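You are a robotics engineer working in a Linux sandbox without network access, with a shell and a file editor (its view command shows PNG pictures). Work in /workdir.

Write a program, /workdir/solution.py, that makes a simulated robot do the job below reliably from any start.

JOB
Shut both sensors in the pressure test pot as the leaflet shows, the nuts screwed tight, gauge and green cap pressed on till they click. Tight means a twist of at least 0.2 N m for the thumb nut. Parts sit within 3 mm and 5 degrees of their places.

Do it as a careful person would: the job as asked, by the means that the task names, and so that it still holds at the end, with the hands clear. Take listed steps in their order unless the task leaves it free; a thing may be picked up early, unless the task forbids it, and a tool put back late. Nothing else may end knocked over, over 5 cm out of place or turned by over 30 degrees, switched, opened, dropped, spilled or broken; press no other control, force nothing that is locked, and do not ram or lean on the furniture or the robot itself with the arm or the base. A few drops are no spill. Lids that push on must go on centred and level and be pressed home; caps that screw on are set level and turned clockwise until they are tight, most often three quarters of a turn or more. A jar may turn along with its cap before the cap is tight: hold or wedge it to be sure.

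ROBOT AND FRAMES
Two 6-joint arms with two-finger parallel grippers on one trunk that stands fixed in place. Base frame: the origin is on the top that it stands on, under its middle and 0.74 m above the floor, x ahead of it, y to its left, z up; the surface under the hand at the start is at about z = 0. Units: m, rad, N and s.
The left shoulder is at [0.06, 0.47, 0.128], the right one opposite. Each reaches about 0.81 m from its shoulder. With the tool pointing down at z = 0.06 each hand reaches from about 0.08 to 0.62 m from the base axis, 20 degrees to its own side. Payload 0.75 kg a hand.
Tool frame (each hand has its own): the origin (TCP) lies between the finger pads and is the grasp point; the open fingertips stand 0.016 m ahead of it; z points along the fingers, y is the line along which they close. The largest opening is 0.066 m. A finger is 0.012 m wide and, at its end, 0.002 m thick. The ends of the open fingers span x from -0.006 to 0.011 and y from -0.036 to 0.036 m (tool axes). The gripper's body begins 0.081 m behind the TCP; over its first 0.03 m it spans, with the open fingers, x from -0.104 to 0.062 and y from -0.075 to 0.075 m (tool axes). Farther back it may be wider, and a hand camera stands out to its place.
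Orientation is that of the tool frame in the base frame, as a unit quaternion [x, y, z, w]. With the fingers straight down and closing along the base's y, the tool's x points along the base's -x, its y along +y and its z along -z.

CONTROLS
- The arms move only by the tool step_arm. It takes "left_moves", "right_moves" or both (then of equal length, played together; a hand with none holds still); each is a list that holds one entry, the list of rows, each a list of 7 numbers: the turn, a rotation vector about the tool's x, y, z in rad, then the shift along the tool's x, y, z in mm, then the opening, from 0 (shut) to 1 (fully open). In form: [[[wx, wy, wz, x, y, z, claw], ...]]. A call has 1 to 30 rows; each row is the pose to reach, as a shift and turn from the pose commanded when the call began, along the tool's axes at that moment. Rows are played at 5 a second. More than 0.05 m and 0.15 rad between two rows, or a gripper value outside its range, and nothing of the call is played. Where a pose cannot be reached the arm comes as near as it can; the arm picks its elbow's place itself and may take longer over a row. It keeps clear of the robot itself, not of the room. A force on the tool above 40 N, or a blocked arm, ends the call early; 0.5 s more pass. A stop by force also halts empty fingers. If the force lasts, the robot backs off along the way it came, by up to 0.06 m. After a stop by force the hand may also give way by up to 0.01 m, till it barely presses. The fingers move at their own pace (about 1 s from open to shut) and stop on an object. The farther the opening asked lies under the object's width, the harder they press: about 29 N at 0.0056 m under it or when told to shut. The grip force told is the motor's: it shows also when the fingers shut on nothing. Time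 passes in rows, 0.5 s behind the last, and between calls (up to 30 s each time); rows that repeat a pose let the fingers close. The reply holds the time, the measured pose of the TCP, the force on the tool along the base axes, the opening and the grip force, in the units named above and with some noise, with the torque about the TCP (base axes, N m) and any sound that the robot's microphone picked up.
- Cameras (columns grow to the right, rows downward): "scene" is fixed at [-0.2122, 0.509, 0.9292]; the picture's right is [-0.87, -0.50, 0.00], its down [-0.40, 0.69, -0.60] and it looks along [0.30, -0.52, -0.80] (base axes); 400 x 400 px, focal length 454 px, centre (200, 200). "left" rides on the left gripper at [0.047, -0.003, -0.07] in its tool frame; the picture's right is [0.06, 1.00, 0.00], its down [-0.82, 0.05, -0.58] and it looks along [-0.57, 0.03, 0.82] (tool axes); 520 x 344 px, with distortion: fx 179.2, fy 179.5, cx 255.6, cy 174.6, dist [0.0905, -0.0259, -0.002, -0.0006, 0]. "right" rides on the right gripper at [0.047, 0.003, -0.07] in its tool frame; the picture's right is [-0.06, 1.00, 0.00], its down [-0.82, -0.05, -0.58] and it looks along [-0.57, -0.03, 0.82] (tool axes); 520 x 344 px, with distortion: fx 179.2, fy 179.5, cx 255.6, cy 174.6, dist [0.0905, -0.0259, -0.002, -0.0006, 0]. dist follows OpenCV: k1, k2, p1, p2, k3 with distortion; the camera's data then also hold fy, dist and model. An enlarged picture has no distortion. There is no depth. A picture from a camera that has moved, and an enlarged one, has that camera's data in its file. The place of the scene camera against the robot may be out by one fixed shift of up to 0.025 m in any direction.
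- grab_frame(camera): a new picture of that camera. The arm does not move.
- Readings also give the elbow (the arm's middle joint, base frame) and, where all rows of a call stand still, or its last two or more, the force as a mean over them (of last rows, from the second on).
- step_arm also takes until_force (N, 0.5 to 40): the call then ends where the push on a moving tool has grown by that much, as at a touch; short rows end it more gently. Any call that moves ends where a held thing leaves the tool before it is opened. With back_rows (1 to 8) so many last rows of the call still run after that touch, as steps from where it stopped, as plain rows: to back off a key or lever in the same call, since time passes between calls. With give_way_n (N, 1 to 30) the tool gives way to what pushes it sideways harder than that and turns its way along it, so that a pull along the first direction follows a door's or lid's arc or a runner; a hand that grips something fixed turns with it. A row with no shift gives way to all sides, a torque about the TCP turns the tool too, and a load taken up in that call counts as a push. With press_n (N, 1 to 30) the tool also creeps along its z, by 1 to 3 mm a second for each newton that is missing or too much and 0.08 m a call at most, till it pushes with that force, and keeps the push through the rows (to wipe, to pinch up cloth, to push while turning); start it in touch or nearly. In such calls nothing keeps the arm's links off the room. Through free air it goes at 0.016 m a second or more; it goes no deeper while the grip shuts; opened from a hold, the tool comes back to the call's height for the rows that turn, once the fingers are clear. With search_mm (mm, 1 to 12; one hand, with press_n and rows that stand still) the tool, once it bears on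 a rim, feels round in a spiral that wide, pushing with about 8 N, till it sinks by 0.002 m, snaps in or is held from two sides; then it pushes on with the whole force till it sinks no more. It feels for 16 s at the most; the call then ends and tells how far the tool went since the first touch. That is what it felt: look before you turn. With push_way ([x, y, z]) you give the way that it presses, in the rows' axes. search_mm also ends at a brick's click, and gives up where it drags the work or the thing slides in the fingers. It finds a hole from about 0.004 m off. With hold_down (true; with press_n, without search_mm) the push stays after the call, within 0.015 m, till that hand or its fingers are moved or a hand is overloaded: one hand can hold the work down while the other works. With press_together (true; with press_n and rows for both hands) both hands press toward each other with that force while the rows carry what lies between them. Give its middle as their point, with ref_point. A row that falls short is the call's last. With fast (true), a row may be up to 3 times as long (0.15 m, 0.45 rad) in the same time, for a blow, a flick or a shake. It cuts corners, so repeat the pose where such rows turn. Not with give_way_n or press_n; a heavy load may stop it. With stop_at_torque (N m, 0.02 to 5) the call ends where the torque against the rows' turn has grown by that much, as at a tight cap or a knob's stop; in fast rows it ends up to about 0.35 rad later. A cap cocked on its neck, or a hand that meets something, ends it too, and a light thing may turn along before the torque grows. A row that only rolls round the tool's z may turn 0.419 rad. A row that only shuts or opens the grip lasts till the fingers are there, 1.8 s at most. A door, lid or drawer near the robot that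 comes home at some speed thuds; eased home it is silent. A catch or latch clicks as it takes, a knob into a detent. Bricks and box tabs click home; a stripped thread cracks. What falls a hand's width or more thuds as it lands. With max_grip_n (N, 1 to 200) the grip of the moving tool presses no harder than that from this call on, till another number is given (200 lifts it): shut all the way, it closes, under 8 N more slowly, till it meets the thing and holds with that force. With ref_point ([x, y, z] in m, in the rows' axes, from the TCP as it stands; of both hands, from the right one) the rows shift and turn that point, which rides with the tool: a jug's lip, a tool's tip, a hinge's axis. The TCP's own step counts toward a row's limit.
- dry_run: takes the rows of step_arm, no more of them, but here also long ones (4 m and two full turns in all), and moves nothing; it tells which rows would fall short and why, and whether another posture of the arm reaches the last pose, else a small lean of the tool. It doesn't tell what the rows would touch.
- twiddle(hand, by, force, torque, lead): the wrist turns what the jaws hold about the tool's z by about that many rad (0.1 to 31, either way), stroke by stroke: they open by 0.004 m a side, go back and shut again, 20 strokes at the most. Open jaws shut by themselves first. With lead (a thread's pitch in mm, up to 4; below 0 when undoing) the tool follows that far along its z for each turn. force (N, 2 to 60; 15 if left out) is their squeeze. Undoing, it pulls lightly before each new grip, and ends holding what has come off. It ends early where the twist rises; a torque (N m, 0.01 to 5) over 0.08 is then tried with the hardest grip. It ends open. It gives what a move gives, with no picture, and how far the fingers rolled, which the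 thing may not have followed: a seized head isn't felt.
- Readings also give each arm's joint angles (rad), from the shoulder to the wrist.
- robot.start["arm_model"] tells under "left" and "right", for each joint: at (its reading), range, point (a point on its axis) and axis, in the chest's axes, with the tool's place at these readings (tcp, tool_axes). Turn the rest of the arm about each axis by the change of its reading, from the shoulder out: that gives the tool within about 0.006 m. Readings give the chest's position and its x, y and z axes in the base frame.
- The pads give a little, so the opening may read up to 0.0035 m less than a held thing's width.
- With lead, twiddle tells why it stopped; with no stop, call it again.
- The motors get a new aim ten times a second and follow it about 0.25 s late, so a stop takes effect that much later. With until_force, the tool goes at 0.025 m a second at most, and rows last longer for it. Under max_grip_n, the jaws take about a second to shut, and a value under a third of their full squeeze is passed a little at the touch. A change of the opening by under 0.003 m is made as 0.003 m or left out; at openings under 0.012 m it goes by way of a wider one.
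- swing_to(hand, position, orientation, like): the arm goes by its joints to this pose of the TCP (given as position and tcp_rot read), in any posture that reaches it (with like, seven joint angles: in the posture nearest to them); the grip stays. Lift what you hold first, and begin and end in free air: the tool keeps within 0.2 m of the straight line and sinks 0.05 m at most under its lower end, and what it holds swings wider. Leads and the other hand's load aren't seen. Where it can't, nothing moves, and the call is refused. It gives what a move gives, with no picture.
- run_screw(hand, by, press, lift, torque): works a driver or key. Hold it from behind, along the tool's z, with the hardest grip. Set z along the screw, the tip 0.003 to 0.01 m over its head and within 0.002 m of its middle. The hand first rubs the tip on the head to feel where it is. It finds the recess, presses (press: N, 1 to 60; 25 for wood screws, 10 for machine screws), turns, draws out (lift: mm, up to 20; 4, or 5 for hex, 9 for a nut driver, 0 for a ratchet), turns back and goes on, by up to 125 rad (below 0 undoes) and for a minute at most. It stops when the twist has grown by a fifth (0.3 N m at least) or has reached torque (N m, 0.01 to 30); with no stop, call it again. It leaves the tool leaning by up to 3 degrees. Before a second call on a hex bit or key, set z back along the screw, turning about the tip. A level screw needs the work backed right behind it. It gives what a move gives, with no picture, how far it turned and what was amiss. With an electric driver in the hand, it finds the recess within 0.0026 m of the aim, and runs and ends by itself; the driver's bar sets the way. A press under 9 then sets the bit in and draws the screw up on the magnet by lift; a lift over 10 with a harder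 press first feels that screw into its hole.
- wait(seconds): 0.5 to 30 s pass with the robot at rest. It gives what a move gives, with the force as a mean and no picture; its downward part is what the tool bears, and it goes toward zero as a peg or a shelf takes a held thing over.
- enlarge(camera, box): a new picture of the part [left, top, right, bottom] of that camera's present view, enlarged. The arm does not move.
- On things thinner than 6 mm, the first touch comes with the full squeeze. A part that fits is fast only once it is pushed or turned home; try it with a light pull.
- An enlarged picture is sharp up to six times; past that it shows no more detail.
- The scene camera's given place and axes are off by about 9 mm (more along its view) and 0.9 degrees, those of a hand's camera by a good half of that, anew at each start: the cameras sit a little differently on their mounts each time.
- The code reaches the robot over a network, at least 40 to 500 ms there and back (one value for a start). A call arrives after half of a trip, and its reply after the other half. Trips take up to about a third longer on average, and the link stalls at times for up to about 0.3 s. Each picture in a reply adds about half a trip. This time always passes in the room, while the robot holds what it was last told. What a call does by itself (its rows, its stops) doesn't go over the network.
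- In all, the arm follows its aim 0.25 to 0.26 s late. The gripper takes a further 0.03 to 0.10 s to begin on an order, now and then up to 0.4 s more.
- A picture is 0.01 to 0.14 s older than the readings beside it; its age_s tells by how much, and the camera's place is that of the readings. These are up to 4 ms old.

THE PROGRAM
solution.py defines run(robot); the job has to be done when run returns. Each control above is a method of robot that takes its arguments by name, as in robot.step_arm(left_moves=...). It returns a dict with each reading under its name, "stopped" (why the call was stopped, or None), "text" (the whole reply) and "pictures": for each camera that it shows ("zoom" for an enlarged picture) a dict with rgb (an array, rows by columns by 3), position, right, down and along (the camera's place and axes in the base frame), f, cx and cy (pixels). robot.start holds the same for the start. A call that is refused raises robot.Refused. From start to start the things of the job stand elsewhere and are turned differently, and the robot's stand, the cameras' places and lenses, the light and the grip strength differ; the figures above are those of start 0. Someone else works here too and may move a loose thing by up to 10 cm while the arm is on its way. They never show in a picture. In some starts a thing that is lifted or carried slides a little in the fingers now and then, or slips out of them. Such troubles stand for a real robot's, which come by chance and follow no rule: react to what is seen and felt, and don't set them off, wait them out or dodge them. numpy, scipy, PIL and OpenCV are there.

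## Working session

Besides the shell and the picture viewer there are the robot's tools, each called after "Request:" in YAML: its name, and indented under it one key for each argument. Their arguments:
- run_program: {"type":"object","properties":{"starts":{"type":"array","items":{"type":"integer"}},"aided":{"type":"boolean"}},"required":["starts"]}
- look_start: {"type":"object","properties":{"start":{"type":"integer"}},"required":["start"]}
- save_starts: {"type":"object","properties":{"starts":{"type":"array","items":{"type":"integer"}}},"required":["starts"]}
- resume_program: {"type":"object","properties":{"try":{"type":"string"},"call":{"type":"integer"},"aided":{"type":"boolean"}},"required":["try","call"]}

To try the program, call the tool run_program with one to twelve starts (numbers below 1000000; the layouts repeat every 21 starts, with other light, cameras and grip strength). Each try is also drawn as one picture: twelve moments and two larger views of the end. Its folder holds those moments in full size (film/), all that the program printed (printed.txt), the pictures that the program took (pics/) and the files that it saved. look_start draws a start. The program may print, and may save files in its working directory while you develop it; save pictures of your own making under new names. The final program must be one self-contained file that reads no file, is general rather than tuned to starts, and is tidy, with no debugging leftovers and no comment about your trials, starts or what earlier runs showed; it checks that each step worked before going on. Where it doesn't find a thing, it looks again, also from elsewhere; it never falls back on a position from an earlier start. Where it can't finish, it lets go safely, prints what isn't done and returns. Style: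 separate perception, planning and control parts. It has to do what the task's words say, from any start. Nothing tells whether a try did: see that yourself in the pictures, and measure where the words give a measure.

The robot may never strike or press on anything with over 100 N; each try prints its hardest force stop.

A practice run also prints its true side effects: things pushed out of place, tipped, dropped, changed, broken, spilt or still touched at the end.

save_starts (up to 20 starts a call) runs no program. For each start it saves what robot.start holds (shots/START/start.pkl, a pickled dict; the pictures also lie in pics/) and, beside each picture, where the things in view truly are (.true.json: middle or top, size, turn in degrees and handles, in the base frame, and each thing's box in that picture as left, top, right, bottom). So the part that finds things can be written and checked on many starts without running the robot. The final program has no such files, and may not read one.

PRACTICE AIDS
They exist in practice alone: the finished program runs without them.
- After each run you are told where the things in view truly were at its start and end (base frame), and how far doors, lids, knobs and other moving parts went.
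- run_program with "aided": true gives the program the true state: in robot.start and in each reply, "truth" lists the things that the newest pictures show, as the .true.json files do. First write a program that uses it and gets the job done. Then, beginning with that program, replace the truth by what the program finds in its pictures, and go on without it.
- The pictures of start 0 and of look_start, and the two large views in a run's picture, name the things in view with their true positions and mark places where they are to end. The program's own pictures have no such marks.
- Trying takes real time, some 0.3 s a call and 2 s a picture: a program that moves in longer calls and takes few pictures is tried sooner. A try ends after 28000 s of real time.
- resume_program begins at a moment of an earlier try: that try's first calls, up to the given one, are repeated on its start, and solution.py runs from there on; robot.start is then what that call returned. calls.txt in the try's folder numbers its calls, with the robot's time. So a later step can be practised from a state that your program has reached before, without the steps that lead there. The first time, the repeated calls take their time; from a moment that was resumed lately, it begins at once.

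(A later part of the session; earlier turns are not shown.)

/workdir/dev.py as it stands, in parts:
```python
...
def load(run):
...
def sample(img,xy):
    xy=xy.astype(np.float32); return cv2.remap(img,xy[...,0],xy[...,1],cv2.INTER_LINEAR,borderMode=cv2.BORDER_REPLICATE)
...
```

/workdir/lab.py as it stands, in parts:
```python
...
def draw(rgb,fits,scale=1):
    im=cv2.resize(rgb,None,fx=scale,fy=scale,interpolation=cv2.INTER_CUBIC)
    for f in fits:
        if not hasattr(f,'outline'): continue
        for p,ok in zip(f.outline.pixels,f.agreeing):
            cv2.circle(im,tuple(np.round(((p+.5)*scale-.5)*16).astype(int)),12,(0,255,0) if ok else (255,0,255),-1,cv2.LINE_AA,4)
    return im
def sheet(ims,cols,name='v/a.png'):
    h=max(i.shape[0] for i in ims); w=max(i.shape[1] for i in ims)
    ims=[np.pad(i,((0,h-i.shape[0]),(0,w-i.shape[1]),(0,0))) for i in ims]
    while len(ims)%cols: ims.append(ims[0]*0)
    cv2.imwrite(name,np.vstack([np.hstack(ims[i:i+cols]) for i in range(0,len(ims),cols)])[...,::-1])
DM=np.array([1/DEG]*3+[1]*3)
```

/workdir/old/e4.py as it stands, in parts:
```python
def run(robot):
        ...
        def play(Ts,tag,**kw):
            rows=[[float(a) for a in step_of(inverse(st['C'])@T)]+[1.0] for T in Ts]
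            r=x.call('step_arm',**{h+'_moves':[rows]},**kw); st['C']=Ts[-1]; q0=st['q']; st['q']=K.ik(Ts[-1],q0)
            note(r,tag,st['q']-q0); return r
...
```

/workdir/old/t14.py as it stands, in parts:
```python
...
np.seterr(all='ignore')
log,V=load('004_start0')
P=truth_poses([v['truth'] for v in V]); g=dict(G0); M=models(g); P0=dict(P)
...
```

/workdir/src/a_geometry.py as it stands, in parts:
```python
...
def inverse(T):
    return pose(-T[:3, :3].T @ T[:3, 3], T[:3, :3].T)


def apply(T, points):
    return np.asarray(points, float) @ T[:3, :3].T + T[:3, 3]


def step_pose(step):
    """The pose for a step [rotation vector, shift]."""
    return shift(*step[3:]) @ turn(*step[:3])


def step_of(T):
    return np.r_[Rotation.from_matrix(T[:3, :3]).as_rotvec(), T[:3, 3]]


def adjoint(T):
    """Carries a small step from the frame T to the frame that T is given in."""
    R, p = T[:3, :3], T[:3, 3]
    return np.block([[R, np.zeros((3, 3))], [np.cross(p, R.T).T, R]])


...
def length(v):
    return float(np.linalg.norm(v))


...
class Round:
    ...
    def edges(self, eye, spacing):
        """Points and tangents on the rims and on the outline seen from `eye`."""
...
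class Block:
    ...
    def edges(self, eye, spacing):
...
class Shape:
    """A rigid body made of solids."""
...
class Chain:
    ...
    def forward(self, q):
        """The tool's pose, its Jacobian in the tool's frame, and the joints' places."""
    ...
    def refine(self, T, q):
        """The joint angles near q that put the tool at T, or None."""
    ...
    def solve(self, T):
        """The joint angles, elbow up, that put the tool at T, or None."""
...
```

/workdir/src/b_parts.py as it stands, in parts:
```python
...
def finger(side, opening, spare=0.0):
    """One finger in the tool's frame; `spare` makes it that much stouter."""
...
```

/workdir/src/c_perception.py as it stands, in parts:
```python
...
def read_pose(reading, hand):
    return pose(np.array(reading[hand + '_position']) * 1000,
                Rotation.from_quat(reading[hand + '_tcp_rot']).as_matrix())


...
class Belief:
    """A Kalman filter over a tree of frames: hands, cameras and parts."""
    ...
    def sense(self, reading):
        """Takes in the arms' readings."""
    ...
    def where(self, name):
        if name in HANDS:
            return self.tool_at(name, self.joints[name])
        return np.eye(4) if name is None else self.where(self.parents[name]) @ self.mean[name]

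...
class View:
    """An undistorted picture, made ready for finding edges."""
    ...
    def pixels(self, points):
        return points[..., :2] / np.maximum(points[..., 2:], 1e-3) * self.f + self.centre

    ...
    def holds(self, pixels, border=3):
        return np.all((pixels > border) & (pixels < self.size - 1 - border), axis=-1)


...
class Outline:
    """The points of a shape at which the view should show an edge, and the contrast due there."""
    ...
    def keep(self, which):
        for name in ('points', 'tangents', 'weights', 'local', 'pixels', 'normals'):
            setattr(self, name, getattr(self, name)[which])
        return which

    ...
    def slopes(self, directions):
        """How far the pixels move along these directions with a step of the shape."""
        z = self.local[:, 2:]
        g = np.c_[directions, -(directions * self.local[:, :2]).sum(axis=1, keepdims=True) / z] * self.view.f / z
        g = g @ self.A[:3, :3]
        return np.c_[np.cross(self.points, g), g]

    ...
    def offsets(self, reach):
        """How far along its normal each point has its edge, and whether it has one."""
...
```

View /workdir/v/a.png

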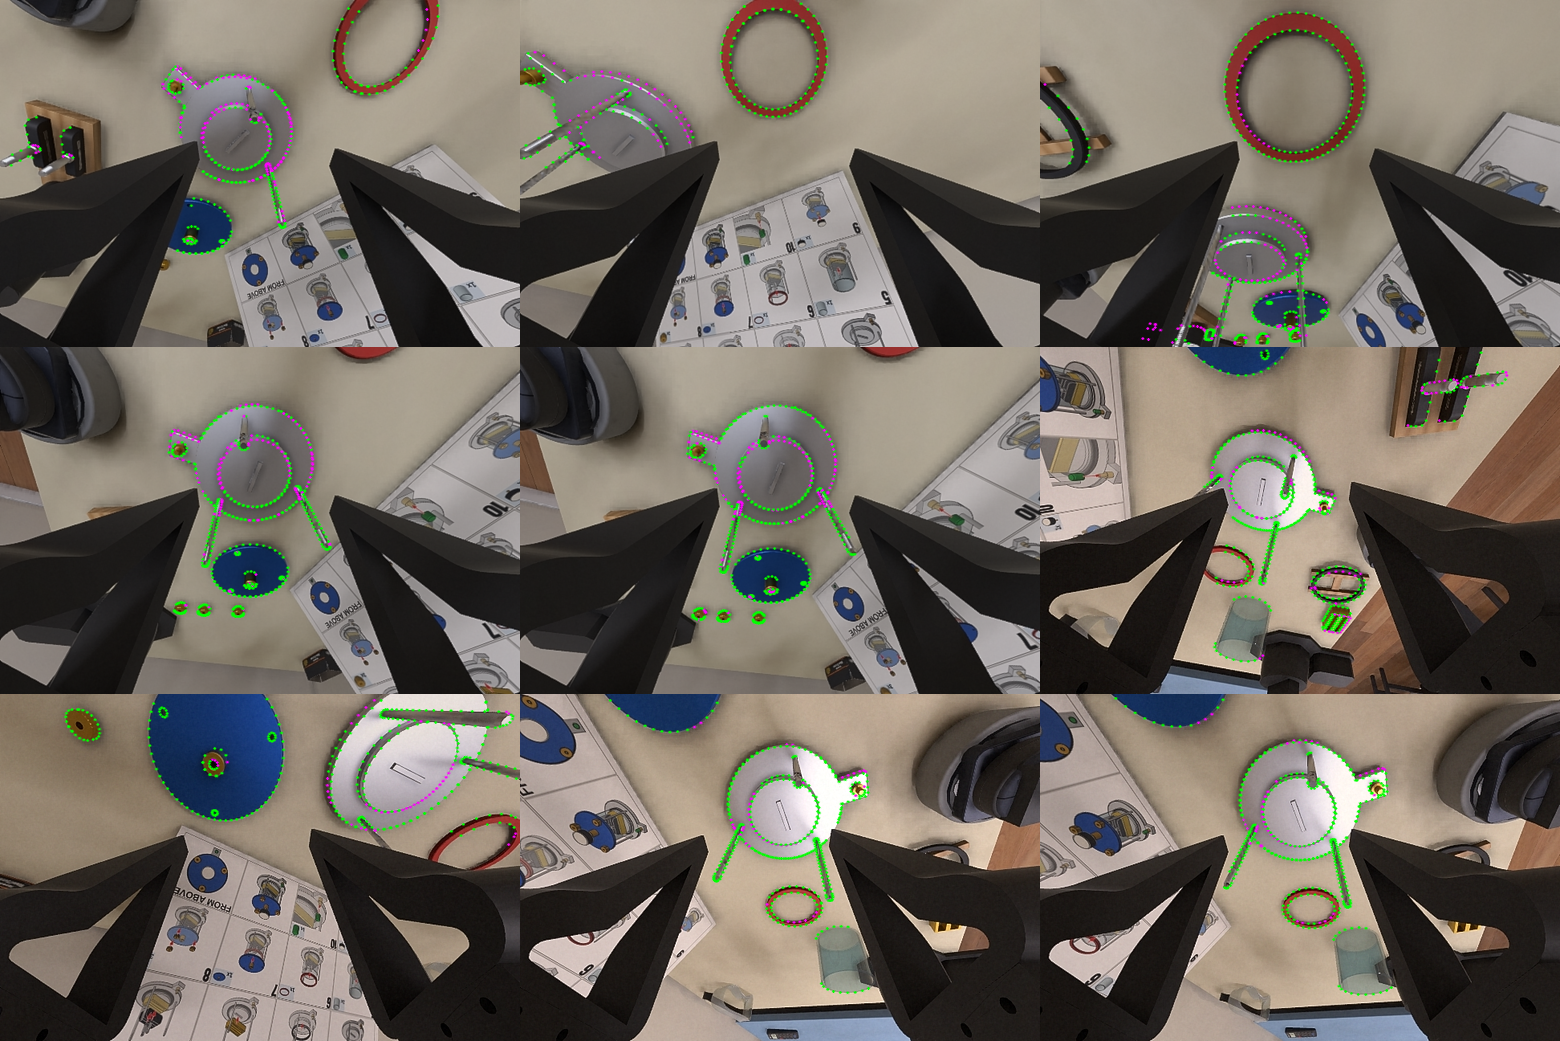

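```bash
cd /workdir && cat > t2.py <<'E'
from lab import *
data=[]
for run in ('005_start0','005_start1'):
    log=pickle.load(open(f'runs/{run}/log.pkl','rb')); B=Belief(log[0][2]); mean,cov,slots=pickle.load(open(f'v/bel_{run}.pkl','rb'))
    for h in HANDS:
        vs=[]
        for name,kw,r in log[1:]:
            if 'left_position' in r: B.sense(r)
            if name=='enlarge' and kw['box']==[130,100,390,273] and kw['camera']==h:
                v=View(B,h,r['pictures']['zoom']); v.rgb=r['pictures']['zoom']['rgb']; v.w=B.openings[h]; vs.append(v)
        s=slots[h+' camera']; data.append(dict(M0=mean[h+' camera'],M=mean[h+' camera'],C=cov[s,s],vs=vs))
keys=['x0','x1','tx0','tx1','y0','y1','ty0','ty1','tz','dy']; g=dict(FINGER,dy=0); g0=dict(g)
def shp(g,w):
    FINGER.update(g); return Shape(*[finger(s,w+2*s*g['dy']) for s in (1,-1)])
sig=np.array([8,8,4,4,3,8,2,2,2,.01])
for R in (25,16,10,6,4,3,2,2,2):
    N=len(keys)+24; Js=[];rs=[];fits=[]
    for j,d in enumerate(data):
        for v in d['vs']:
            S=shp(g,v.w); o=Outline(v,d['M'],np.eye(4),S,[(0,np.eye(4),S)])
            outer=np.abs(o.points[:,1])-v.w/2>1+(16-o.points[:,2])*.15
            o.keep(~(outer&(o.points[:,2]<(-10 if v.w<50 else -30))))
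            off,ok=o.offsets(R); G=o.slopes(o.normals); J=np.zeros((len(o),N))
            J[:,len(keys)+6*j:len(keys)+6*j+6]=-G@adjoint(d['M'])
            side=np.sign(o.points[:,1]); a=(o.points[:,2]+45)/(g['tz']+45)
            x0=g['x0']*(1-a)+g['tx0']*a; x1=g['x1']*(1-a)+g['tx1']*a; bx=(o.points[:,0]-x0)/(x1-x0)
            y0=g['y0']*(1-a)+g['ty0']*a; y1=g['y1']*(1-a)+g['ty1']*a; by=(np.abs(o.points[:,1])-v.w/2-y0)/(y1-y0)
            gx,gy,gz=G[:,3],G[:,4]*side,G[:,5]
            J[:,:len(keys)]=np.c_[gx*(1-a)*(1-bx),gx*(1-a)*bx,gx*a*(1-bx),gx*a*bx,gy*(1-a)*(1-by),gy*(1-a)*by,gy*a*(1-by),gy*a*by,gz*a,G[:,4]]
            Js.append(J[ok]);rs.append(off[ok])
            class F: pass
            f=F(); f.outline=o; f.agreeing=ok&(np.abs(off)<1); fits.append((v.rgb,[f]))
    J=np.vstack(Js);r=np.concatenate(rs); H=np.zeros((N,N));b=np.zeros(N)
    H[:len(keys),:len(keys)]=np.diag(1/sig**2); b[:len(keys)]=[(g0[k]-g[k])/s**2 for k,s in zip(keys,sig)]
    for j,d in enumerate(data):
        s=slice(len(keys)+6*j,len(keys)+6*j+6); H[s,s]=np.linalg.inv(d['C']); b[s]=-H[s,s]@step_of(inverse(d['M0'])@d['M'])
    x=np.zeros(N)
    for k in range(6):
        w=1/(1+((r-J@x)/(R/2.5))**2)**2/(R*.6)**2; HH=H+J.T@(w[:,None]*J); x=np.linalg.solve(HH,b+J.T@(w*r))
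    for i,k in enumerate(keys): g[k]+=x[i]
    for j,d in enumerate(data): d['M']=d['M']@step_pose(x[len(keys)+6*j:][:6])
    print(R,len(r),np.median(np.abs(r-J@x)))
print({k:round(v,2) for k,v in g.items()},np.sqrt(np.diag(np.linalg.inv(HH)))[:len(keys)])
for d in data: print(step_of(d['M']@inverse(d['M0']))*DM, d['M'][:3,3]-d['M0'][:3,3])
sheet([draw(*f) for f in fits[:3]+fits[9:]],3)
E
python3 t2.py
```

```text
25 1930 1.0573909162251995
16 1831 0.7384379132841621
10 1833 0.40237952291943097
6 1807 0.2325368545541191
4 1800 0.1533352349213131
3 1809 0.1268422167896866
2 1805 0.11022408994705606
2 1803 0.10756145928869792
2 1804 0.10936000355407109
{'x0': np.float64(-23.31), 'x1': np.float64(20.03), 'tx0': np.float64(-1.46), 'tx1': np.float64(8.54), 'y0': np.float64(5.99), 'y1': np.float64(28.77), 'ty0': np.float64(-0.1), 'ty1': np.float64(1.56), 'tz': np.float64(14.56), 'dy': np.float64(0.0)} [0.19 0.26 0.12 0.12 0.05 0.63 0.03 0.16 0.3  0.01]
[ 0.01  0.03  0.06 -0.44  0.31  0.11] [-0.47  0.37  0.08]
[ 0.02 -0.02 -0.08  0.54  0.39  0.9 ] [0.57 0.35 0.92]
[-0.02  0.01  0.34  0.11 -0.56  1.17] [ 0.13 -0.3   1.17]
[ 0.02 -0.    0.63 -0.28 -0.18 -1.08] [-0.25  0.4  -1.08]
```

View /workdir/v/a.png

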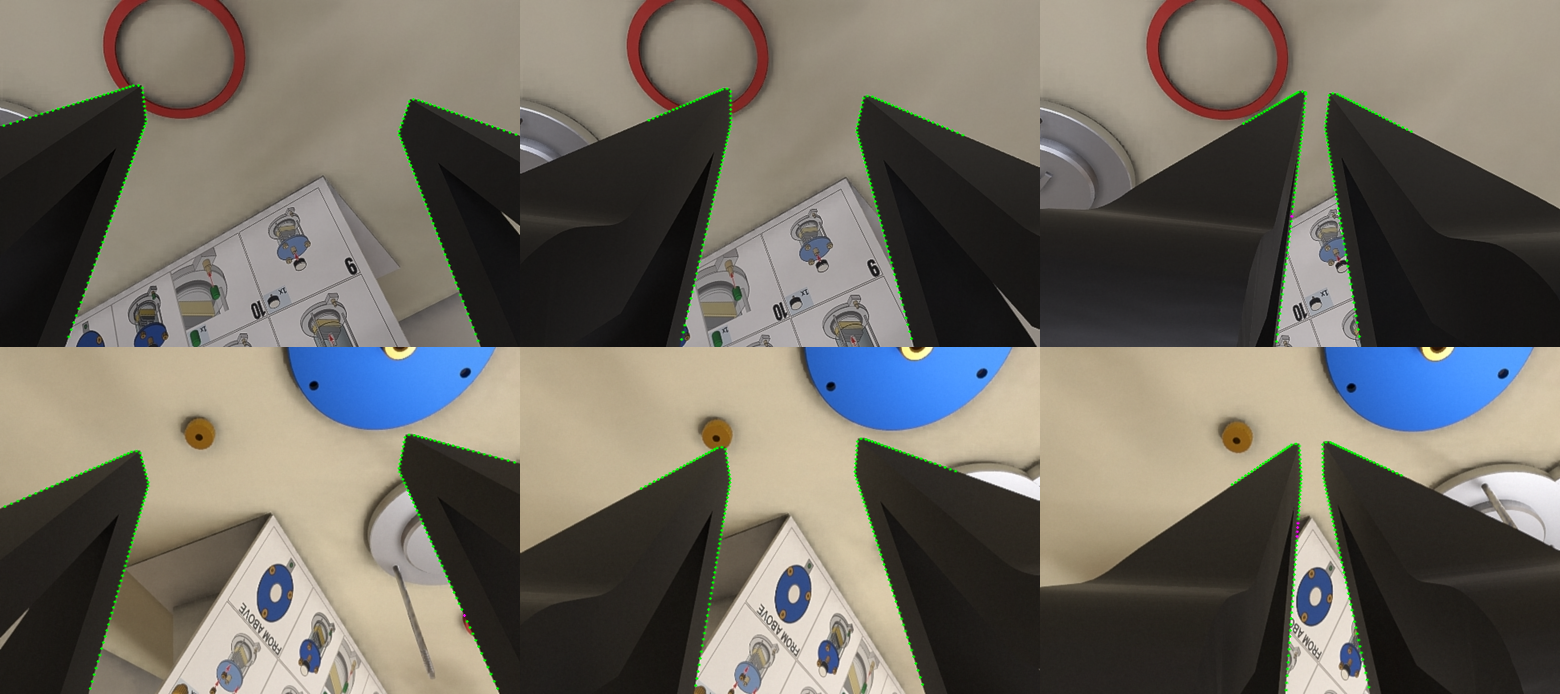

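```bash
cd /workdir && cat >> lab.py <<'E'
def wire(im,v,Tc,T,shape,col=(0,255,255),sp=3):
    A=inverse(Tc)@T; eye=inverse(A)[:3,3]
    P=apply(A,np.vstack([s.edges(eye,sp)[0] for s in shape.solids])); P=P[P[:,2]>5]
    for p in v.pixels(P):
        if abs(p).max()<3000: cv2.circle(im,tuple(np.round(p*16).astype(int)),8,col,-1,cv2.LINE_AA,4)
    return im
E
cat > t3.py <<'E'
from lab import *
import dev
log,V=dev.load('004_start0')
B=Belief(log[0][2]); mean,cov,slots=pickle.load(open('v/bel_005_start0.pkl','rb'))
for k in B.mean: B.mean[k]=mean[k]
def views(run):
    log=pickle.load(open(f'runs/{run}/log.pkl','rb')); out=[]
    for name,kw,r in log[1:]:
        if 'left_position' in r: B.sense(r)
        if name=='enlarge' and kw['box']==[0,0,520,344]:
            v=View(B,kw['camera'],r['pictures']['zoom']); v.rgb=r['pictures']['zoom']['rgb']; v.T=B.where(v.frame); out.append(v)
    return out
V=views('004_start0')+views('005_start0')+views('003_start0')
# views that see the mast
pts=np.array([[0,0,0],[0,0,100],[-30,0,250.]])
S=[v for v in V if v.holds(v.pixels(apply(inverse(v.T),pts)),20).sum()>=2 and (apply(inverse(v.T),pts)[:,2]>0).all()]
print(len(S),[v.T[:3,3].round() for v in S])
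# rectify onto the plane y=0 (x to the right, z up)
ims=[]
for v in S[:12]:
    X,Z=np.meshgrid(np.arange(-200,150,1.),np.arange(420,-30,-1.)); P=apply(inverse(v.T),np.dstack([X,0*X,Z]))
    im=(sample(v.rgb,v.pixels(P))*v.holds(v.pixels(P),0)[...,None]).astype(np.float32); im=(255*(im/255)**.6).astype(np.uint8)
    for x in range(-200,150,50): im[::4,x+200]=(255,255,0) if x else (255,0,0)
    for z in range(0,420,50): im[420-z,::4]=(255,255,0) if z else (255,0,0)
    cv2.putText(im,str(v.T[:3,3].round()),(3,14),0,.45,(0,255,0),1); ims.append(im)
sheet(ims,5)
E
python3 t3.py
```

```text
22 [array([ 23., 185., 158.]), array([ 78., 322.,  93.]), array([ 72.,  95., 108.]), array([ 206., -371.,   92.]), array([  52., -223.,  196.]), array([ 182., -211.,  143.]), array([  99., -385.,   95.]), array([135., 270., 282.]), array([198., 286., 284.]), array([202.,  85., 265.]), array([189., 213., 259.]), array([241., 100., 252.]), array([186.,  67., 250.]), array([221., 222., 268.]), array([ 14., 175., 163.]), array([ 225., -217.,  241.]), array([ 180., -140.,  263.]), array([ 219., -137.,  255.]), array([ 184., -145.,  251.]), array([ 182., -114.,  270.]), array([203., -93., 260.]), array([ 162., -135.,  258.])]
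```

View /workdir/v/a.png

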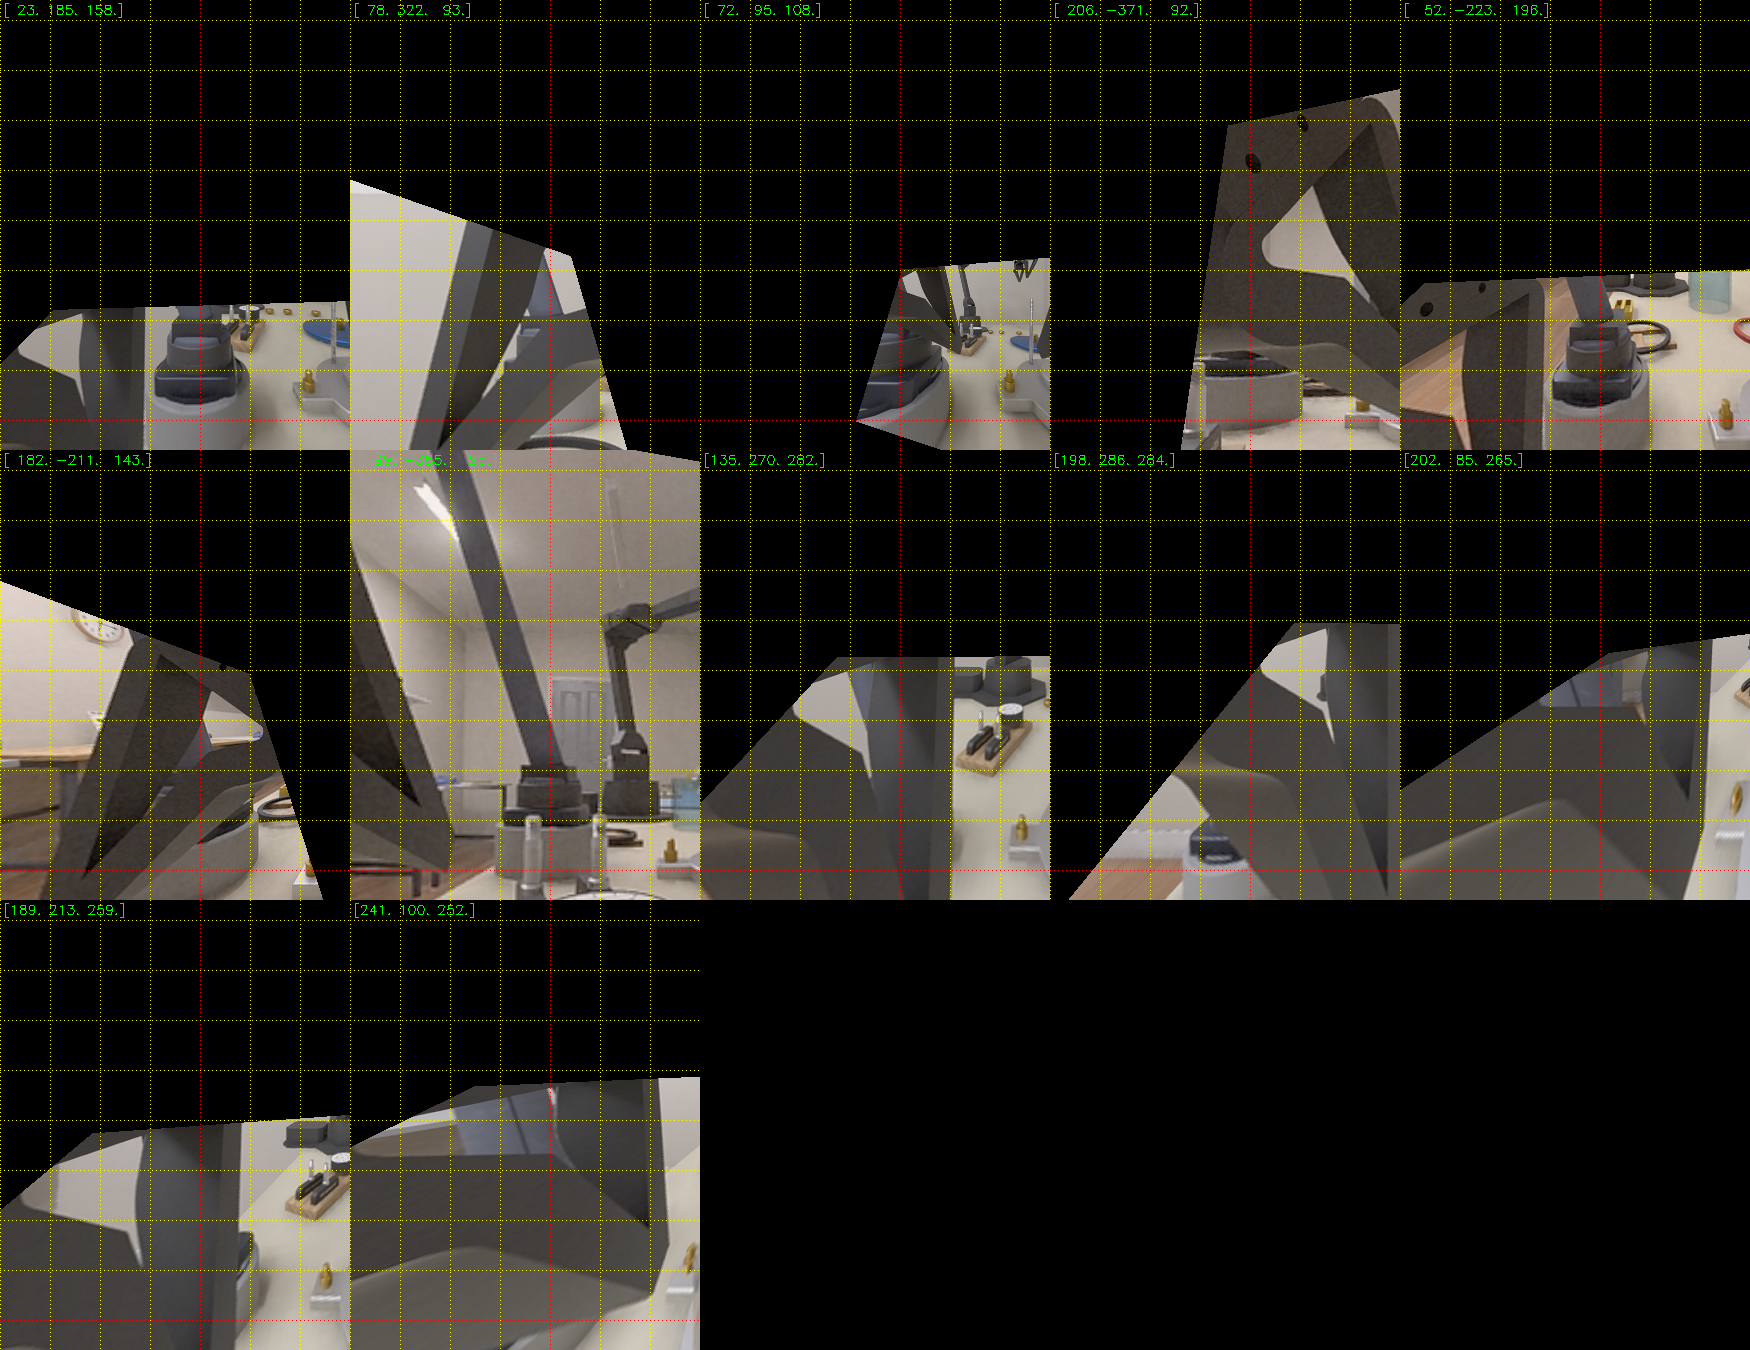

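```bash
cd /workdir && cat old/e4.py old/t11.py; cat > t4.py <<'E'
from lab import *
import matplotlib; matplotlib.use('Agg'); import matplotlib.pyplot as plt
fig,ax=plt.subplots(2,6,figsize=(19,8))
for run in ('005_start0','005_start1','004_start0'):
  log=pickle.load(open(f'runs/{run}/log.pkl','rb'))
  for hi,h in enumerate(HANDS):
    B=Belief(log[0][2]); K=B.chains[h]; C=read_pose(log[0][2],h); qc=K.refine(C,K.home); D=[]; qp=B.joints[h]
    for name,kw,r in log[1:]:
        if name=='step_arm' and h+'_moves' in kw:
            C=C@step_pose(np.array(kw[h+'_moves'][0][-1][:6])); qc=K.refine(C,qc); B.sense(r); q=B.joints[h]
            if qc is None: break
            T,J,pv=K.forward(q); D.append(np.r_[q-qc,q-qp,length(T[:2,3]-K.shoulder[:2])]); qp=q
    D=np.array(D)
    for j in range(6):
        for s,c in ((1,'r'),(-1,'b')):
            m=D[:,6+j]*s>0.003; ax[hi,j].scatter(D[m,12],D[m,j]*1000,c=c,s=10,marker={'005_start0':'o','005_start1':'x','004_start0':'+'}[run])
        ax[hi,j].grid(True); ax[hi,j].set_title(f'{h} j{j} (red: moved +)')
plt.tight_layout(); plt.savefig('v/a.png',dpi=80)
E
python3 t4.py
```

```text
def run(robot):
    x=X(robot); rng=np.random.default_rng(1); rec=[]
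    for h,s in(('left',1),('right',-1)):
        K=Kin(robot.start['arm_model'][h])
        def tool(r): return pose(np.array(r[h+'_position'])*1000,Rotation.from_quat(r[h+'_tcp_rot']).as_matrix())
        st=dict(C=tool(x.last),q=K.at.copy())
        def play(Ts,tag,**kw):
            rows=[[float(a) for a in step_of(inverse(st['C'])@T)]+[1.0] for T in Ts]
            r=x.call('step_arm',**{h+'_moves':[rows]},**kw); st['C']=Ts[-1]; q0=st['q']; st['q']=K.ik(Ts[-1],q0)
            note(r,tag,st['q']-q0); return r
        def note(r,tag,dq):
            q=np.array(r[h+'_joint angles'])[[0,1,3,4,5,6]]
            rec.append(dict(h=h,tag=tag,dq=dq,qc=st['q'],q=K.ik(tool(r),q),qr=q,T=tool(r),C=st['C'],F=r[h+'_contact_force'],M=r[h+'_ft_torque'],t=r['t'],stop=r['stopped']))
        def jmove(q,tag,n=None,hold=1):
            q0=st['q']; n=n or int(max(2,np.ceil(np.abs(q-q0).max()/.05)))
            return play([K.fk(q0+(q-q0)*k/n)[0] for k in range(1,n+1)]+[K.fk(q)[0]]*hold,tag)
        def wait(t,tag): note(x.call('wait',seconds=t),tag,np.zeros(6))
        for P in ([200,30*s,200],[150,220*s,170]):
            T=pose(P,down(-65*s)); q=K.at.copy()
            for k in range(1,11): q=K.ik(K.fk(q)[0]@step_pose(step_of(inverse(K.fk(q)[0])@T)/(11-k)),q)
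            jmove(q,'arrive',n=25); wait(.5,'w.5'); wait(5,'w5')
            for i in range(10):
                d=rng.choice([-1,1],6)*np.array([.05,.06,.06,.05,.05,.05])
                jmove(q+d,'out'); jmove(q,'back',n=[2,8][i%2]); 
                if i<4: wait(.5,'w.5'); wait(3,'w3')
            for sg in (1,-1):
                for j in range(6):
                    q=q+sg*np.array([.003,.008,.005,.003,.003,.003]); jmove(q,'creep',n=1,hold=1)
            for i in range(4):
                d=rng.choice([-1,1],6)*np.array([.008,.03,.018,.008,.008,.008])*[1,1,1,1,1,1]
                play([K.fk(q+d*a)[0] for k in range(7) for a in [(-1)**k*(1-k/7)]*2]+[K.fk(q)[0]],"dither",fast=True)
        jmove(K.at,'home',n=25)
    pickle.dump(rec,open('rec.pkl','wb'))
from dev import *
rec=pickle.load(open(f'runs/007_start0/rec.pkl','rb'))
am=pickle.load(open('shots/0/start.pkl','rb'))['arm_model']
for h in ('left','right'):
  K=Kin(am[h]); R=[r for r in rec if r['h']==h]
  for half in (R[:len(R)//2],R[len(R)//2:-1]):
    half=[r for r in half if r['tag'] in('w3','w5','w.5','back','creep','dither')]
    E=np.array([r['q']-r['qc'] for r in half]); W=np.array([r['F']+r['M'] for r in half])
    A=np.c_[E,np.ones(len(E))]; X=np.linalg.lstsq(A,W,rcond=None)[0]
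    T,J,_,_=K.fk(half[0]['q']); Jw=T[:3,:3]@J[:3]; Jv=T[:3,:3]@J[3:]/1000
    print(h,'dW/dq\n',X[:6].T,'res',(W-A@X).std(0))
    print('pinv JvT\n',np.linalg.pinv(Jv.T)); print('inv JT\n',np.linalg.inv(np.vstack([Jv,Jw]).T))
    breakTraceback (most recent call last):
  File "/workdir/t4.py", line 2, in <module>
    import matplotlib; matplotlib.use('Agg'); import matplotlib.pyplot as plt
    ^^^^^^^^^^^^^^^^^
ModuleNotFoundError: No module named 'matplotlib'
```

View /workdir/v/a.png

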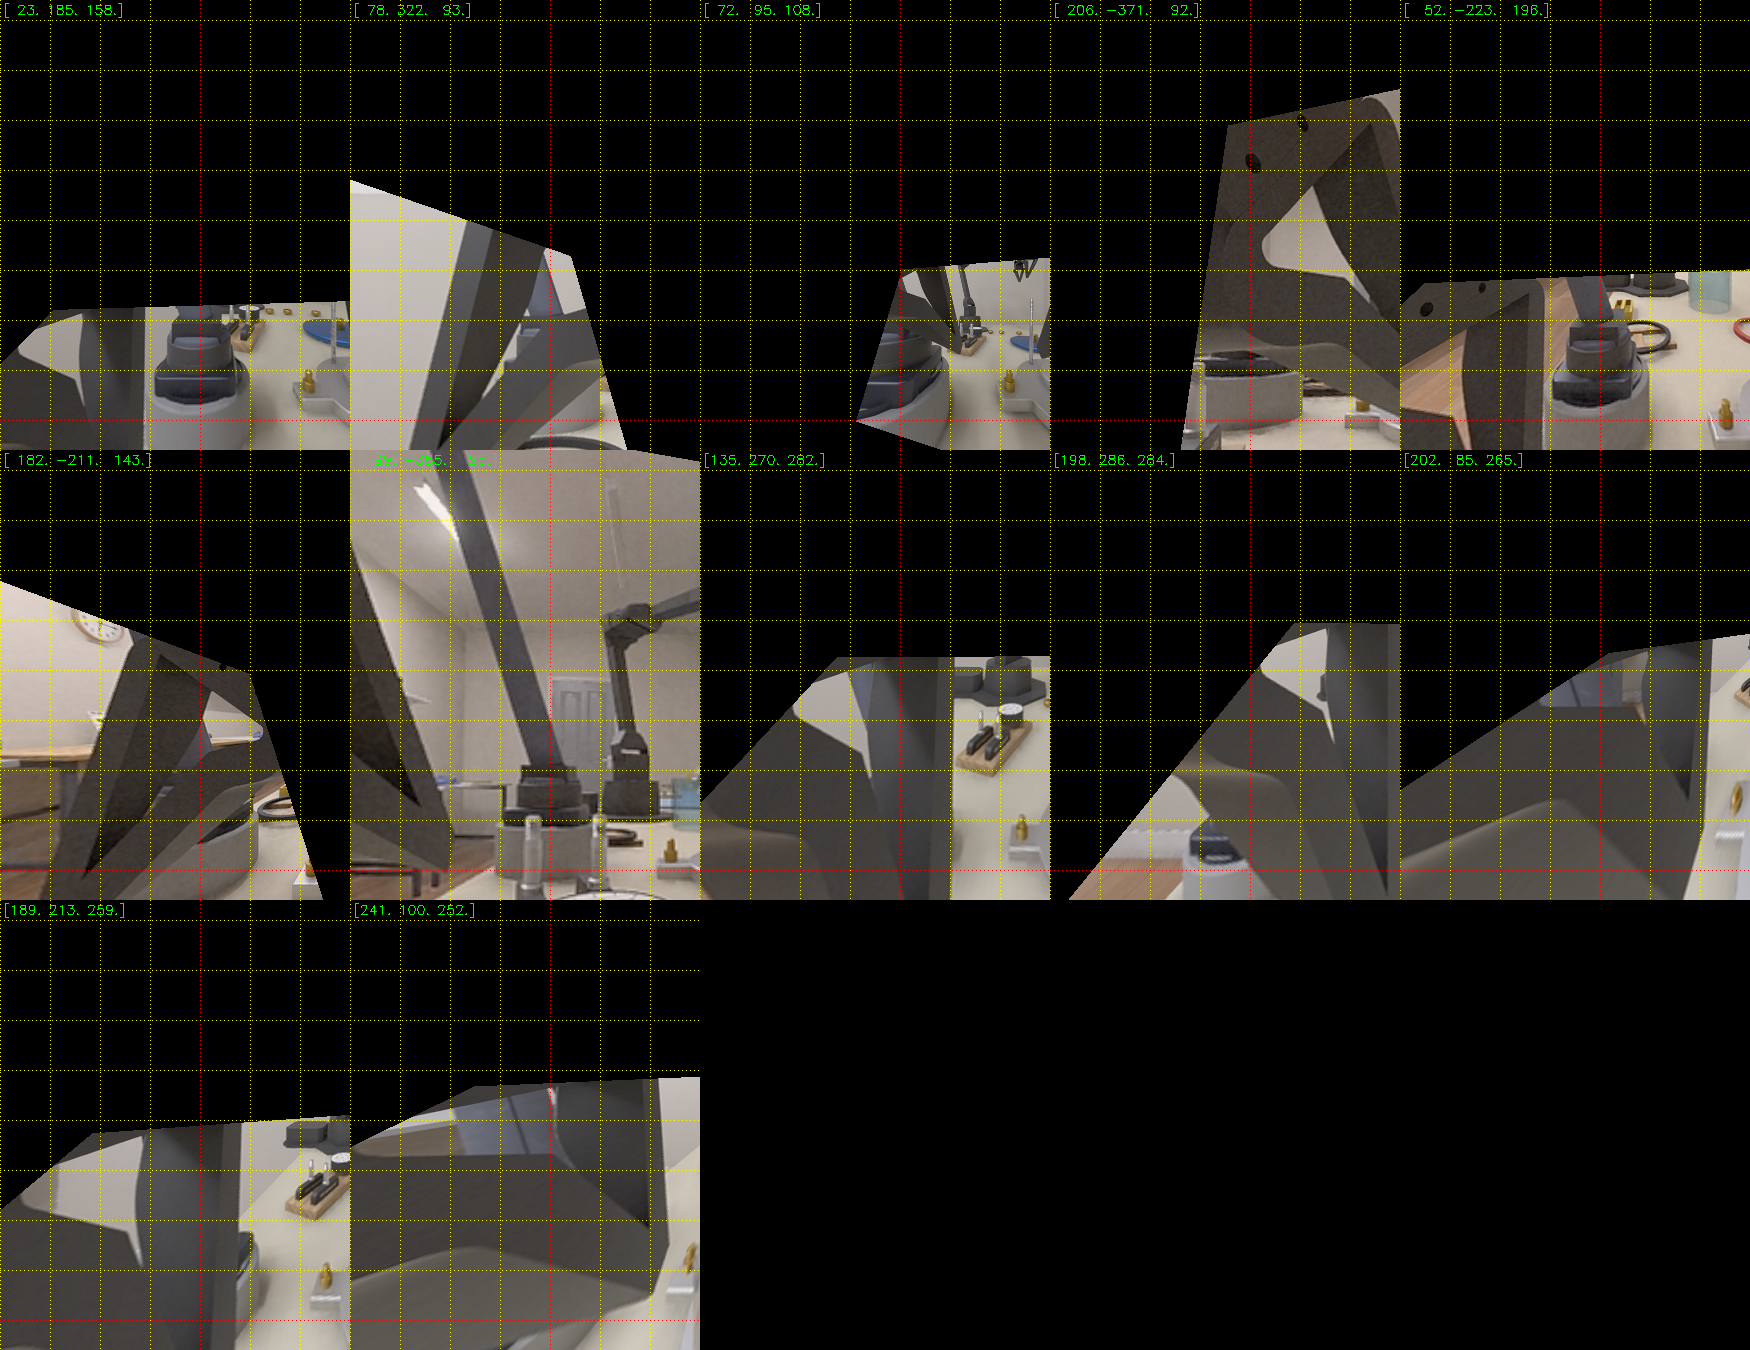

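```bash
cd /workdir && cat > t4.py <<'E'
from lab import *
for run in ('005_start0','005_start1'):
  log=pickle.load(open(f'runs/{run}/log.pkl','rb'))
  for hi,h in enumerate(HANDS):
    B=Belief(log[0][2]); K=B.chains[h]; C=read_pose(log[0][2],h); qc=K.refine(C,K.home); D=[]; qp=B.joints[h]
    for name,kw,r in log[1:]:
        if name=='step_arm' and h+'_moves' in kw:
            C=C@step_pose(np.array(kw[h+'_moves'][0][-1][:6])); qc=K.refine(C,qc); B.sense(r); q=B.joints[h]
            if qc is None: break
            T,J,pv=K.forward(q); D.append(np.r_[q-qc,q-qp,length(T[:2,3]-K.shoulder[:2])]); qp=q
    D=np.array(D); print(run,h,'reach',np.percentile(D[:,12],[0,50,100]))
    for j in range(6):
        txt=f'  j{j}'
        for s in (1,-1):
            m=D[:,6+j]*s>0.003
            if m.sum()<4: continue
            p=np.polyfit((D[m,12]-400)/100,D[m,j]*1000,1); res=D[m,j]*1000-np.polyval(p,(D[m,12]-400)/100)
            txt+=f'   dir{s:+d}: {p[1]:6.1f} {p[0]:+5.1f}/100mm sd {res.std():.1f} n{m.sum():2d}'
        print(txt)
rec=pickle.load(open('runs/007_start0/rec.pkl','rb'))
for r0,r in zip(rec[:58],rec[1:]):
    if r['tag'] in('creep','back','w.5','w3'): print(r['tag'].ljust(6),np.round(r['dq']*1000).astype(int),'moved',np.round((r['q']-r0['q'])*1000,1),'lag',np.round((r['q']-r['qc'])*1000,1),r['F'])
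E
python3 t4.py
```

```text
005_start0 left reach [259.   370.36 514.63]
  j0   dir+1:    5.4  -1.5/100mm sd 3.0 n15   dir-1:   10.0  +0.1/100mm sd 2.9 n23
  j1   dir+1:   -3.2  +0.8/100mm sd 4.2 n21   dir-1:   28.6 +12.4/100mm sd 8.0 n19
  j2   dir+1:   -0.1  +0.5/100mm sd 5.6 n25   dir-1:   16.5  +2.0/100mm sd 6.1 n22
  j3   dir+1:  -17.4  -0.3/100mm sd 3.3 n19   dir-1:  -13.0  +0.4/100mm sd 2.2 n18
  j4   dir+1:   -7.1  -1.2/100mm sd 4.7 n22   dir-1:    2.1  -0.2/100mm sd 3.5 n23
  j5   dir+1:    4.8  -4.1/100mm sd 4.0 n18   dir-1:   10.1  -3.6/100mm sd 4.8 n23
005_start0 right reach [270.67 363.15 435.68]
  j0   dir+1:    1.7  -2.7/100mm sd 3.0 n14   dir-1:    5.3  +3.6/100mm sd 3.0 n20
  j1   dir+1:   -6.9  +1.1/100mm sd 3.6 n21   dir-1:   22.3  -2.2/100mm sd 8.2 n22
  j2   dir+1:   -4.7  +2.7/100mm sd 4.5 n23   dir-1:   14.1  +2.6/100mm sd 5.6 n24
  j3   dir+1:  -10.8  -5.9/100mm sd 3.2 n16   dir-1:   -8.0  -2.6/100mm sd 2.3 n14
  j4   dir+1:   -5.9  -0.7/100mm sd 4.1 n23   dir-1:    3.6  -2.7/100mm sd 4.4 n21
  j5   dir+1:    0.2  -0.7/100mm sd 4.3 n23   dir-1:    7.8  +3.1/100mm sd 4.1 n18
005_start1 left reach [268.5  384.78 471.23]
  j0   dir+1:    0.1  -2.4/100mm sd 4.8 n19   dir-1:    4.1  -0.2/100mm sd 6.3 n23
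  j1   dir+1:  -21.4  -0.3/100mm sd 2.6 n22   dir-1:   13.2  +5.1/100mm sd 3.5 n19
  j2   dir+1:   -0.3  -0.1/100mm sd 4.3 n26   dir-1:   16.3  -0.1/100mm sd 4.3 n24
  j3   dir+1:   -3.1  +0.6/100mm sd 8.8 n19   dir-1:   -1.2  +0.9/100mm sd 5.9 n17
  j4   dir+1:   -8.4  -0.2/100mm sd 4.3 n24   dir-1:    0.0  +0.6/100mm sd 5.1 n27
  j5   dir+1:   -1.7  +0.9/100mm sd 5.4 n18   dir-1:    6.9  -2.7/100mm sd 7.4 n27
005_start1 right reach [268.35 380.37 484.67]
  j0   dir+1:    2.6  -0.1/100mm sd 2.1 n17   dir-1:    7.4  +0.7/100mm sd 2.1 n16
  j1   dir+1:   -3.1  +4.4/100mm sd 2.9 n20   dir-1:   26.8  +7.0/100mm sd 9.5 n19
  j2   dir+1:   -9.1  -4.1/100mm sd 3.1 n24   dir-1:    7.8  -2.9/100mm sd 6.2 n24
  j3   dir+1:  -14.6  -3.8/100mm sd 3.1 n15   dir-1:   -9.7  +1.4/100mm sd 2.0 n17
  j4   dir+1:   -0.5  +3.1/100mm sd 5.4 n23   dir-1:    4.9  +1.9/100mm sd 4.8 n25
  j5   dir+1:    1.3  -1.9/100mm sd 2.4 n16   dir-1:   10.1  -0.9/100mm sd 2.9 n21
w.5    [0 0 0 0 0 0] moved [ 0.2  1.1 -2.4  0.   1.3  0.2] lag [  4.2  -2.   14.9 -16.8   1.3   6.4] [-2.7, 9.6, -2.2]
back   [ 50 -60 -60 -50  50  50] moved [ 47.6 -26.6 -40.1 -41.2  37.4  45.5] lag [  7.7  31.6  25.2 -12.  -15.2   6. ] [-0.4, 0.6, -4.2]
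w.5    [0 0 0 0 0 0] moved [ 0.9 -0.6 -2.4 -1.3  1.5  0.8] lag [  8.6  31.   22.8 -13.2 -13.7   6.9] [1.5, -1.1, -4.9]
w3     [0 0 0 0 0 0] moved [ 1.   0.4 -6.3  0.3  3.2  1. ] lag [  9.6  31.4  16.4 -13.  -10.6   7.8] [1.1, -2.1, -2.6]
back   [-50 -60  60  50 -50  50] moved [-47.2 -12.7  31.7  46.7 -35.1  40.5] lag [  7.7  41.1  -4.7 -14.9   4.9   0.2] [4.4, -11.9, 3.6]
w.5    [0 0 0 0 0 0] moved [-0.3 -0.6  0.7 -0.  -0.  -0.3] lag [  7.4  40.5  -4.1 -14.9   4.9  -0.1] [2.8, -11.9, 2.4]
w3     [0 0 0 0 0 0] moved [-0.7 -1.6  1.3  0.   0.4  2. ] lag [  6.6  38.8  -2.8 -14.9   5.3   1.9] [3.8, -13.4, 2.3]
back   [ 50 -60  60  50 -50 -50] moved [ 44.5 -21.3  41.2  45.6 -37.4 -44.7] lag [  2.7  40.   -8.3 -18.9   7.9   9.4] [3.2, -10.6, 2.9]
w.5    [0 0 0 0 0 0] moved [ 0.3 -0.6  0.6  0.  -0.   0.3] lag [  3.   39.4  -7.7 -18.9   7.9   9.8] [3.7, -10.4, 1.9]
w3     [0 0 0 0 0 0] moved [ 1.  -2.2  1.1  0.   1.1  0.9] lag [  4.   37.2  -6.5 -18.9   9.   10.7] [3.1, -8.6, 0.7]
back   [ 50  60 -60 -50 -50 -50] moved [ 42.1  18.8 -37.9 -45.9 -44.4 -47.8] lag [  2.2  -1.3  15.2 -11.5   3.6   4.6] [-2.8, 9.7, -2.8]
w.5    [0 0 0 0 0 0] moved [ 1.2  0.1 -0.8 -1.3 -0.8 -0.5] lag [  3.4  -1.3  14.4 -12.7   2.8   4.1] [-2.8, 9.4, -3.3]
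w3     [0 0 0 0 0 0] moved [ 0.1  1.9 -3.3  1.5  0.1  0.1] lag [  3.5   0.6  11.2 -11.2   2.9   4.3] [-1.6, 6.5, -1.1]
back   [-50  60  60 -50  50  50] moved [-51.5  22.9  49.5 -45.   44.6  43.4] lag [  5.7  -0.9  -0.6 -13.9  -2.6   3.5] [0.2, 0.2, 2.1]
back   [ 50  60 -60  50  50  50] moved [ 46.   27.5 -50.5  41.8  45.1  48.2] lag [  3.8  -0.   11.5 -17.9  -1.7   1.5] [-3.0, 10.2, -5.3]
back   [-50  60 -60  50  50 -50] moved [-43.6  17.3 -38.4  45.8  34.8 -48.4] lag [  8.   -4.7  18.  -17.6  -6.3   3.1] [-3.5, 11.0, -4.5]
back   [ 50  60  60  50  50 -50] moved [ 44.7  23.2  43.4  43.   46.6 -40.5] lag [  3.7  -3.2   1.4 -18.   -3.9  11.3] [0.8, -0.6, 1.9]
back   [-50 -60  60 -50  50 -50] moved [-45.6 -29.8  51.4 -46.3  41.2 -41.9] lag [  9.8  32.7   2.9 -16.8  -3.    7.9] [3.5, -11.6, 1.6]
back   [-50  60 -60  50  50 -50] moved [-43.9  22.9 -45.6  44.1  43.2 -49.2] lag [ 10.5  -3.9  19.5 -19.1  -7.2   5.5] [-3.1, 9.9, -4.8]
creep  [3 8 5 3 3 3] moved [-0.7  5.8 -1.   6.5  2.8 -0.5] lag [  6.7  -6.1  13.5 -15.7  -7.5   2. ] [-0.5, 0.7, 2.4]
creep  [3 8 5 3 3 3] moved [ 0.5  7.7  3.  -0.9  0.6  0.5] lag [  4.2  -6.4  11.5 -19.6  -9.8  -0.5] [-1.4, 2.4, 0.2]
creep  [3 8 5 3 3 3] moved [ 3.2 14.2 -1.2  6.8 10.3  3.4] lag [  4.4  -0.2   5.3 -15.8  -2.6  -0.1] [-1.5, 5.5, -1.1]
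creep  [3 8 5 3 3 3] moved [ 0.6 10.2  0.9  3.   4.7  0.7] lag [  2.    2.1   1.2 -15.8  -0.9  -2.4] [-1.0, 3.9, -0.9]
creep  [3 8 5 3 3 3] moved [ 4.9  8.  -1.2 -1.8  2.9  4.9] lag [  3.9   2.1  -5.  -20.6  -1.   -0.5] [1.8, 0.9, 1.8]
creep  [3 8 5 3 3 3] moved [ 3.3  1.  16.6  3.7 -1.7  9.5] lag [  4.2  -4.9   6.6 -19.9  -5.7   6. ] [0.0, -0.3, 2.1]
creep  [-3 -8 -5 -3 -3 -3] moved [-1.5  2.1 -1.5  5.4  2.6  0.2] lag [  5.7   5.3  10.1 -11.5  -0.1   9.2] [-2.8, 8.2, -3.5]
creep  [-3 -8 -5 -3 -3 -3] moved [ 0.9 -1.  -1.  -8.3 -1.5 -0.8] lag [  9.6  12.3  14.1 -16.8   1.4  11.4] [-2.3, 5.0, -3.4]
creep  [-3 -8 -5 -3 -3 -3] moved [-5.2  0.6 -9.2  1.6 -1.2 -5.2] lag [  7.4  20.9   9.9 -12.1   3.2   9.1] [-0.9, 3.5, -4.1]
creep  [-3 -8 -5 -3 -3 -3] moved [-1.4  1.7 -7.9 -4.1  1.6 -3.2] lag [  9.   30.6   7.  -13.2   7.8   8.9] [0.2, 0.4, -3.3]
creep  [-3 -8 -5 -3 -3 -3] moved [-1.4 -2.3 -3.7 -2.3 -2.6 -1.5] lag [ 10.6  36.2   8.3 -12.5   8.2  10.5] [0.2, -0.5, -2.7]
creep  [-3 -8 -5 -3 -3 -3] moved [-2.9 -3.3 -8.6 -6.3 -1.4 -3.1] lag [ 10.7  40.9   4.8 -15.8   9.8  10.4] [-0.5, 0.0, -4.2]
w.5    [0 0 0 0 0 0] moved [-0.2 -0.6  0.9 -0.  -0.3 -0.2] lag [  7.   14.9   0.2 -15.5   4.4   8.7] [1.2, -6.0, 2.1]
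back   [ 50 -60 -60  50  50 -50] moved [ 51.6 -27.  -50.7  40.7  42.6 -35.7] lag [  8.2  20.9   8.3 -22.2  -1.7  20.4] [0.0, 0.4, -4.5]
w.5    [0 0 0 0 0 0] moved [ 0.4 -0.4 -0.7  0.   1.  -1.4] lag [  8.5  20.5   7.6 -22.2  -0.7  19.1] [0.7, 0.0, -4.7]
w3     [0 0 0 0 0 0] moved [ 0.9 -2.1 -1.6 -0.9 -0.7  1.1] lag [  9.5  18.5   6.  -23.1  -1.4  20.2] [1.0, -2.8, -2.7]
back   [-50 -60 -60 -50 -50 -50] moved [-42.4 -36.  -44.  -47.9 -40.4 -44. ] lag [  7.9  17.9  11.9 -11.8   7.3  10.6] [-0.5, -0.4, -3.4]
w.5    [0 0 0 0 0 0] moved [ 1.6 -0.2 -1.6 -4.1 -0.1  2.5] lag [  9.5  17.7  10.3 -15.9   7.2  13.1] [0.1, 0.6, -3.1]
w3     [0 0 0 0 0 0] moved [ 0.8 -0.4 -3.8 -0.9 -0.1  1. ] lag [ 10.3  17.3   6.5 -16.8   7.1  14.1] [1.4, -1.6, -1.4]
```

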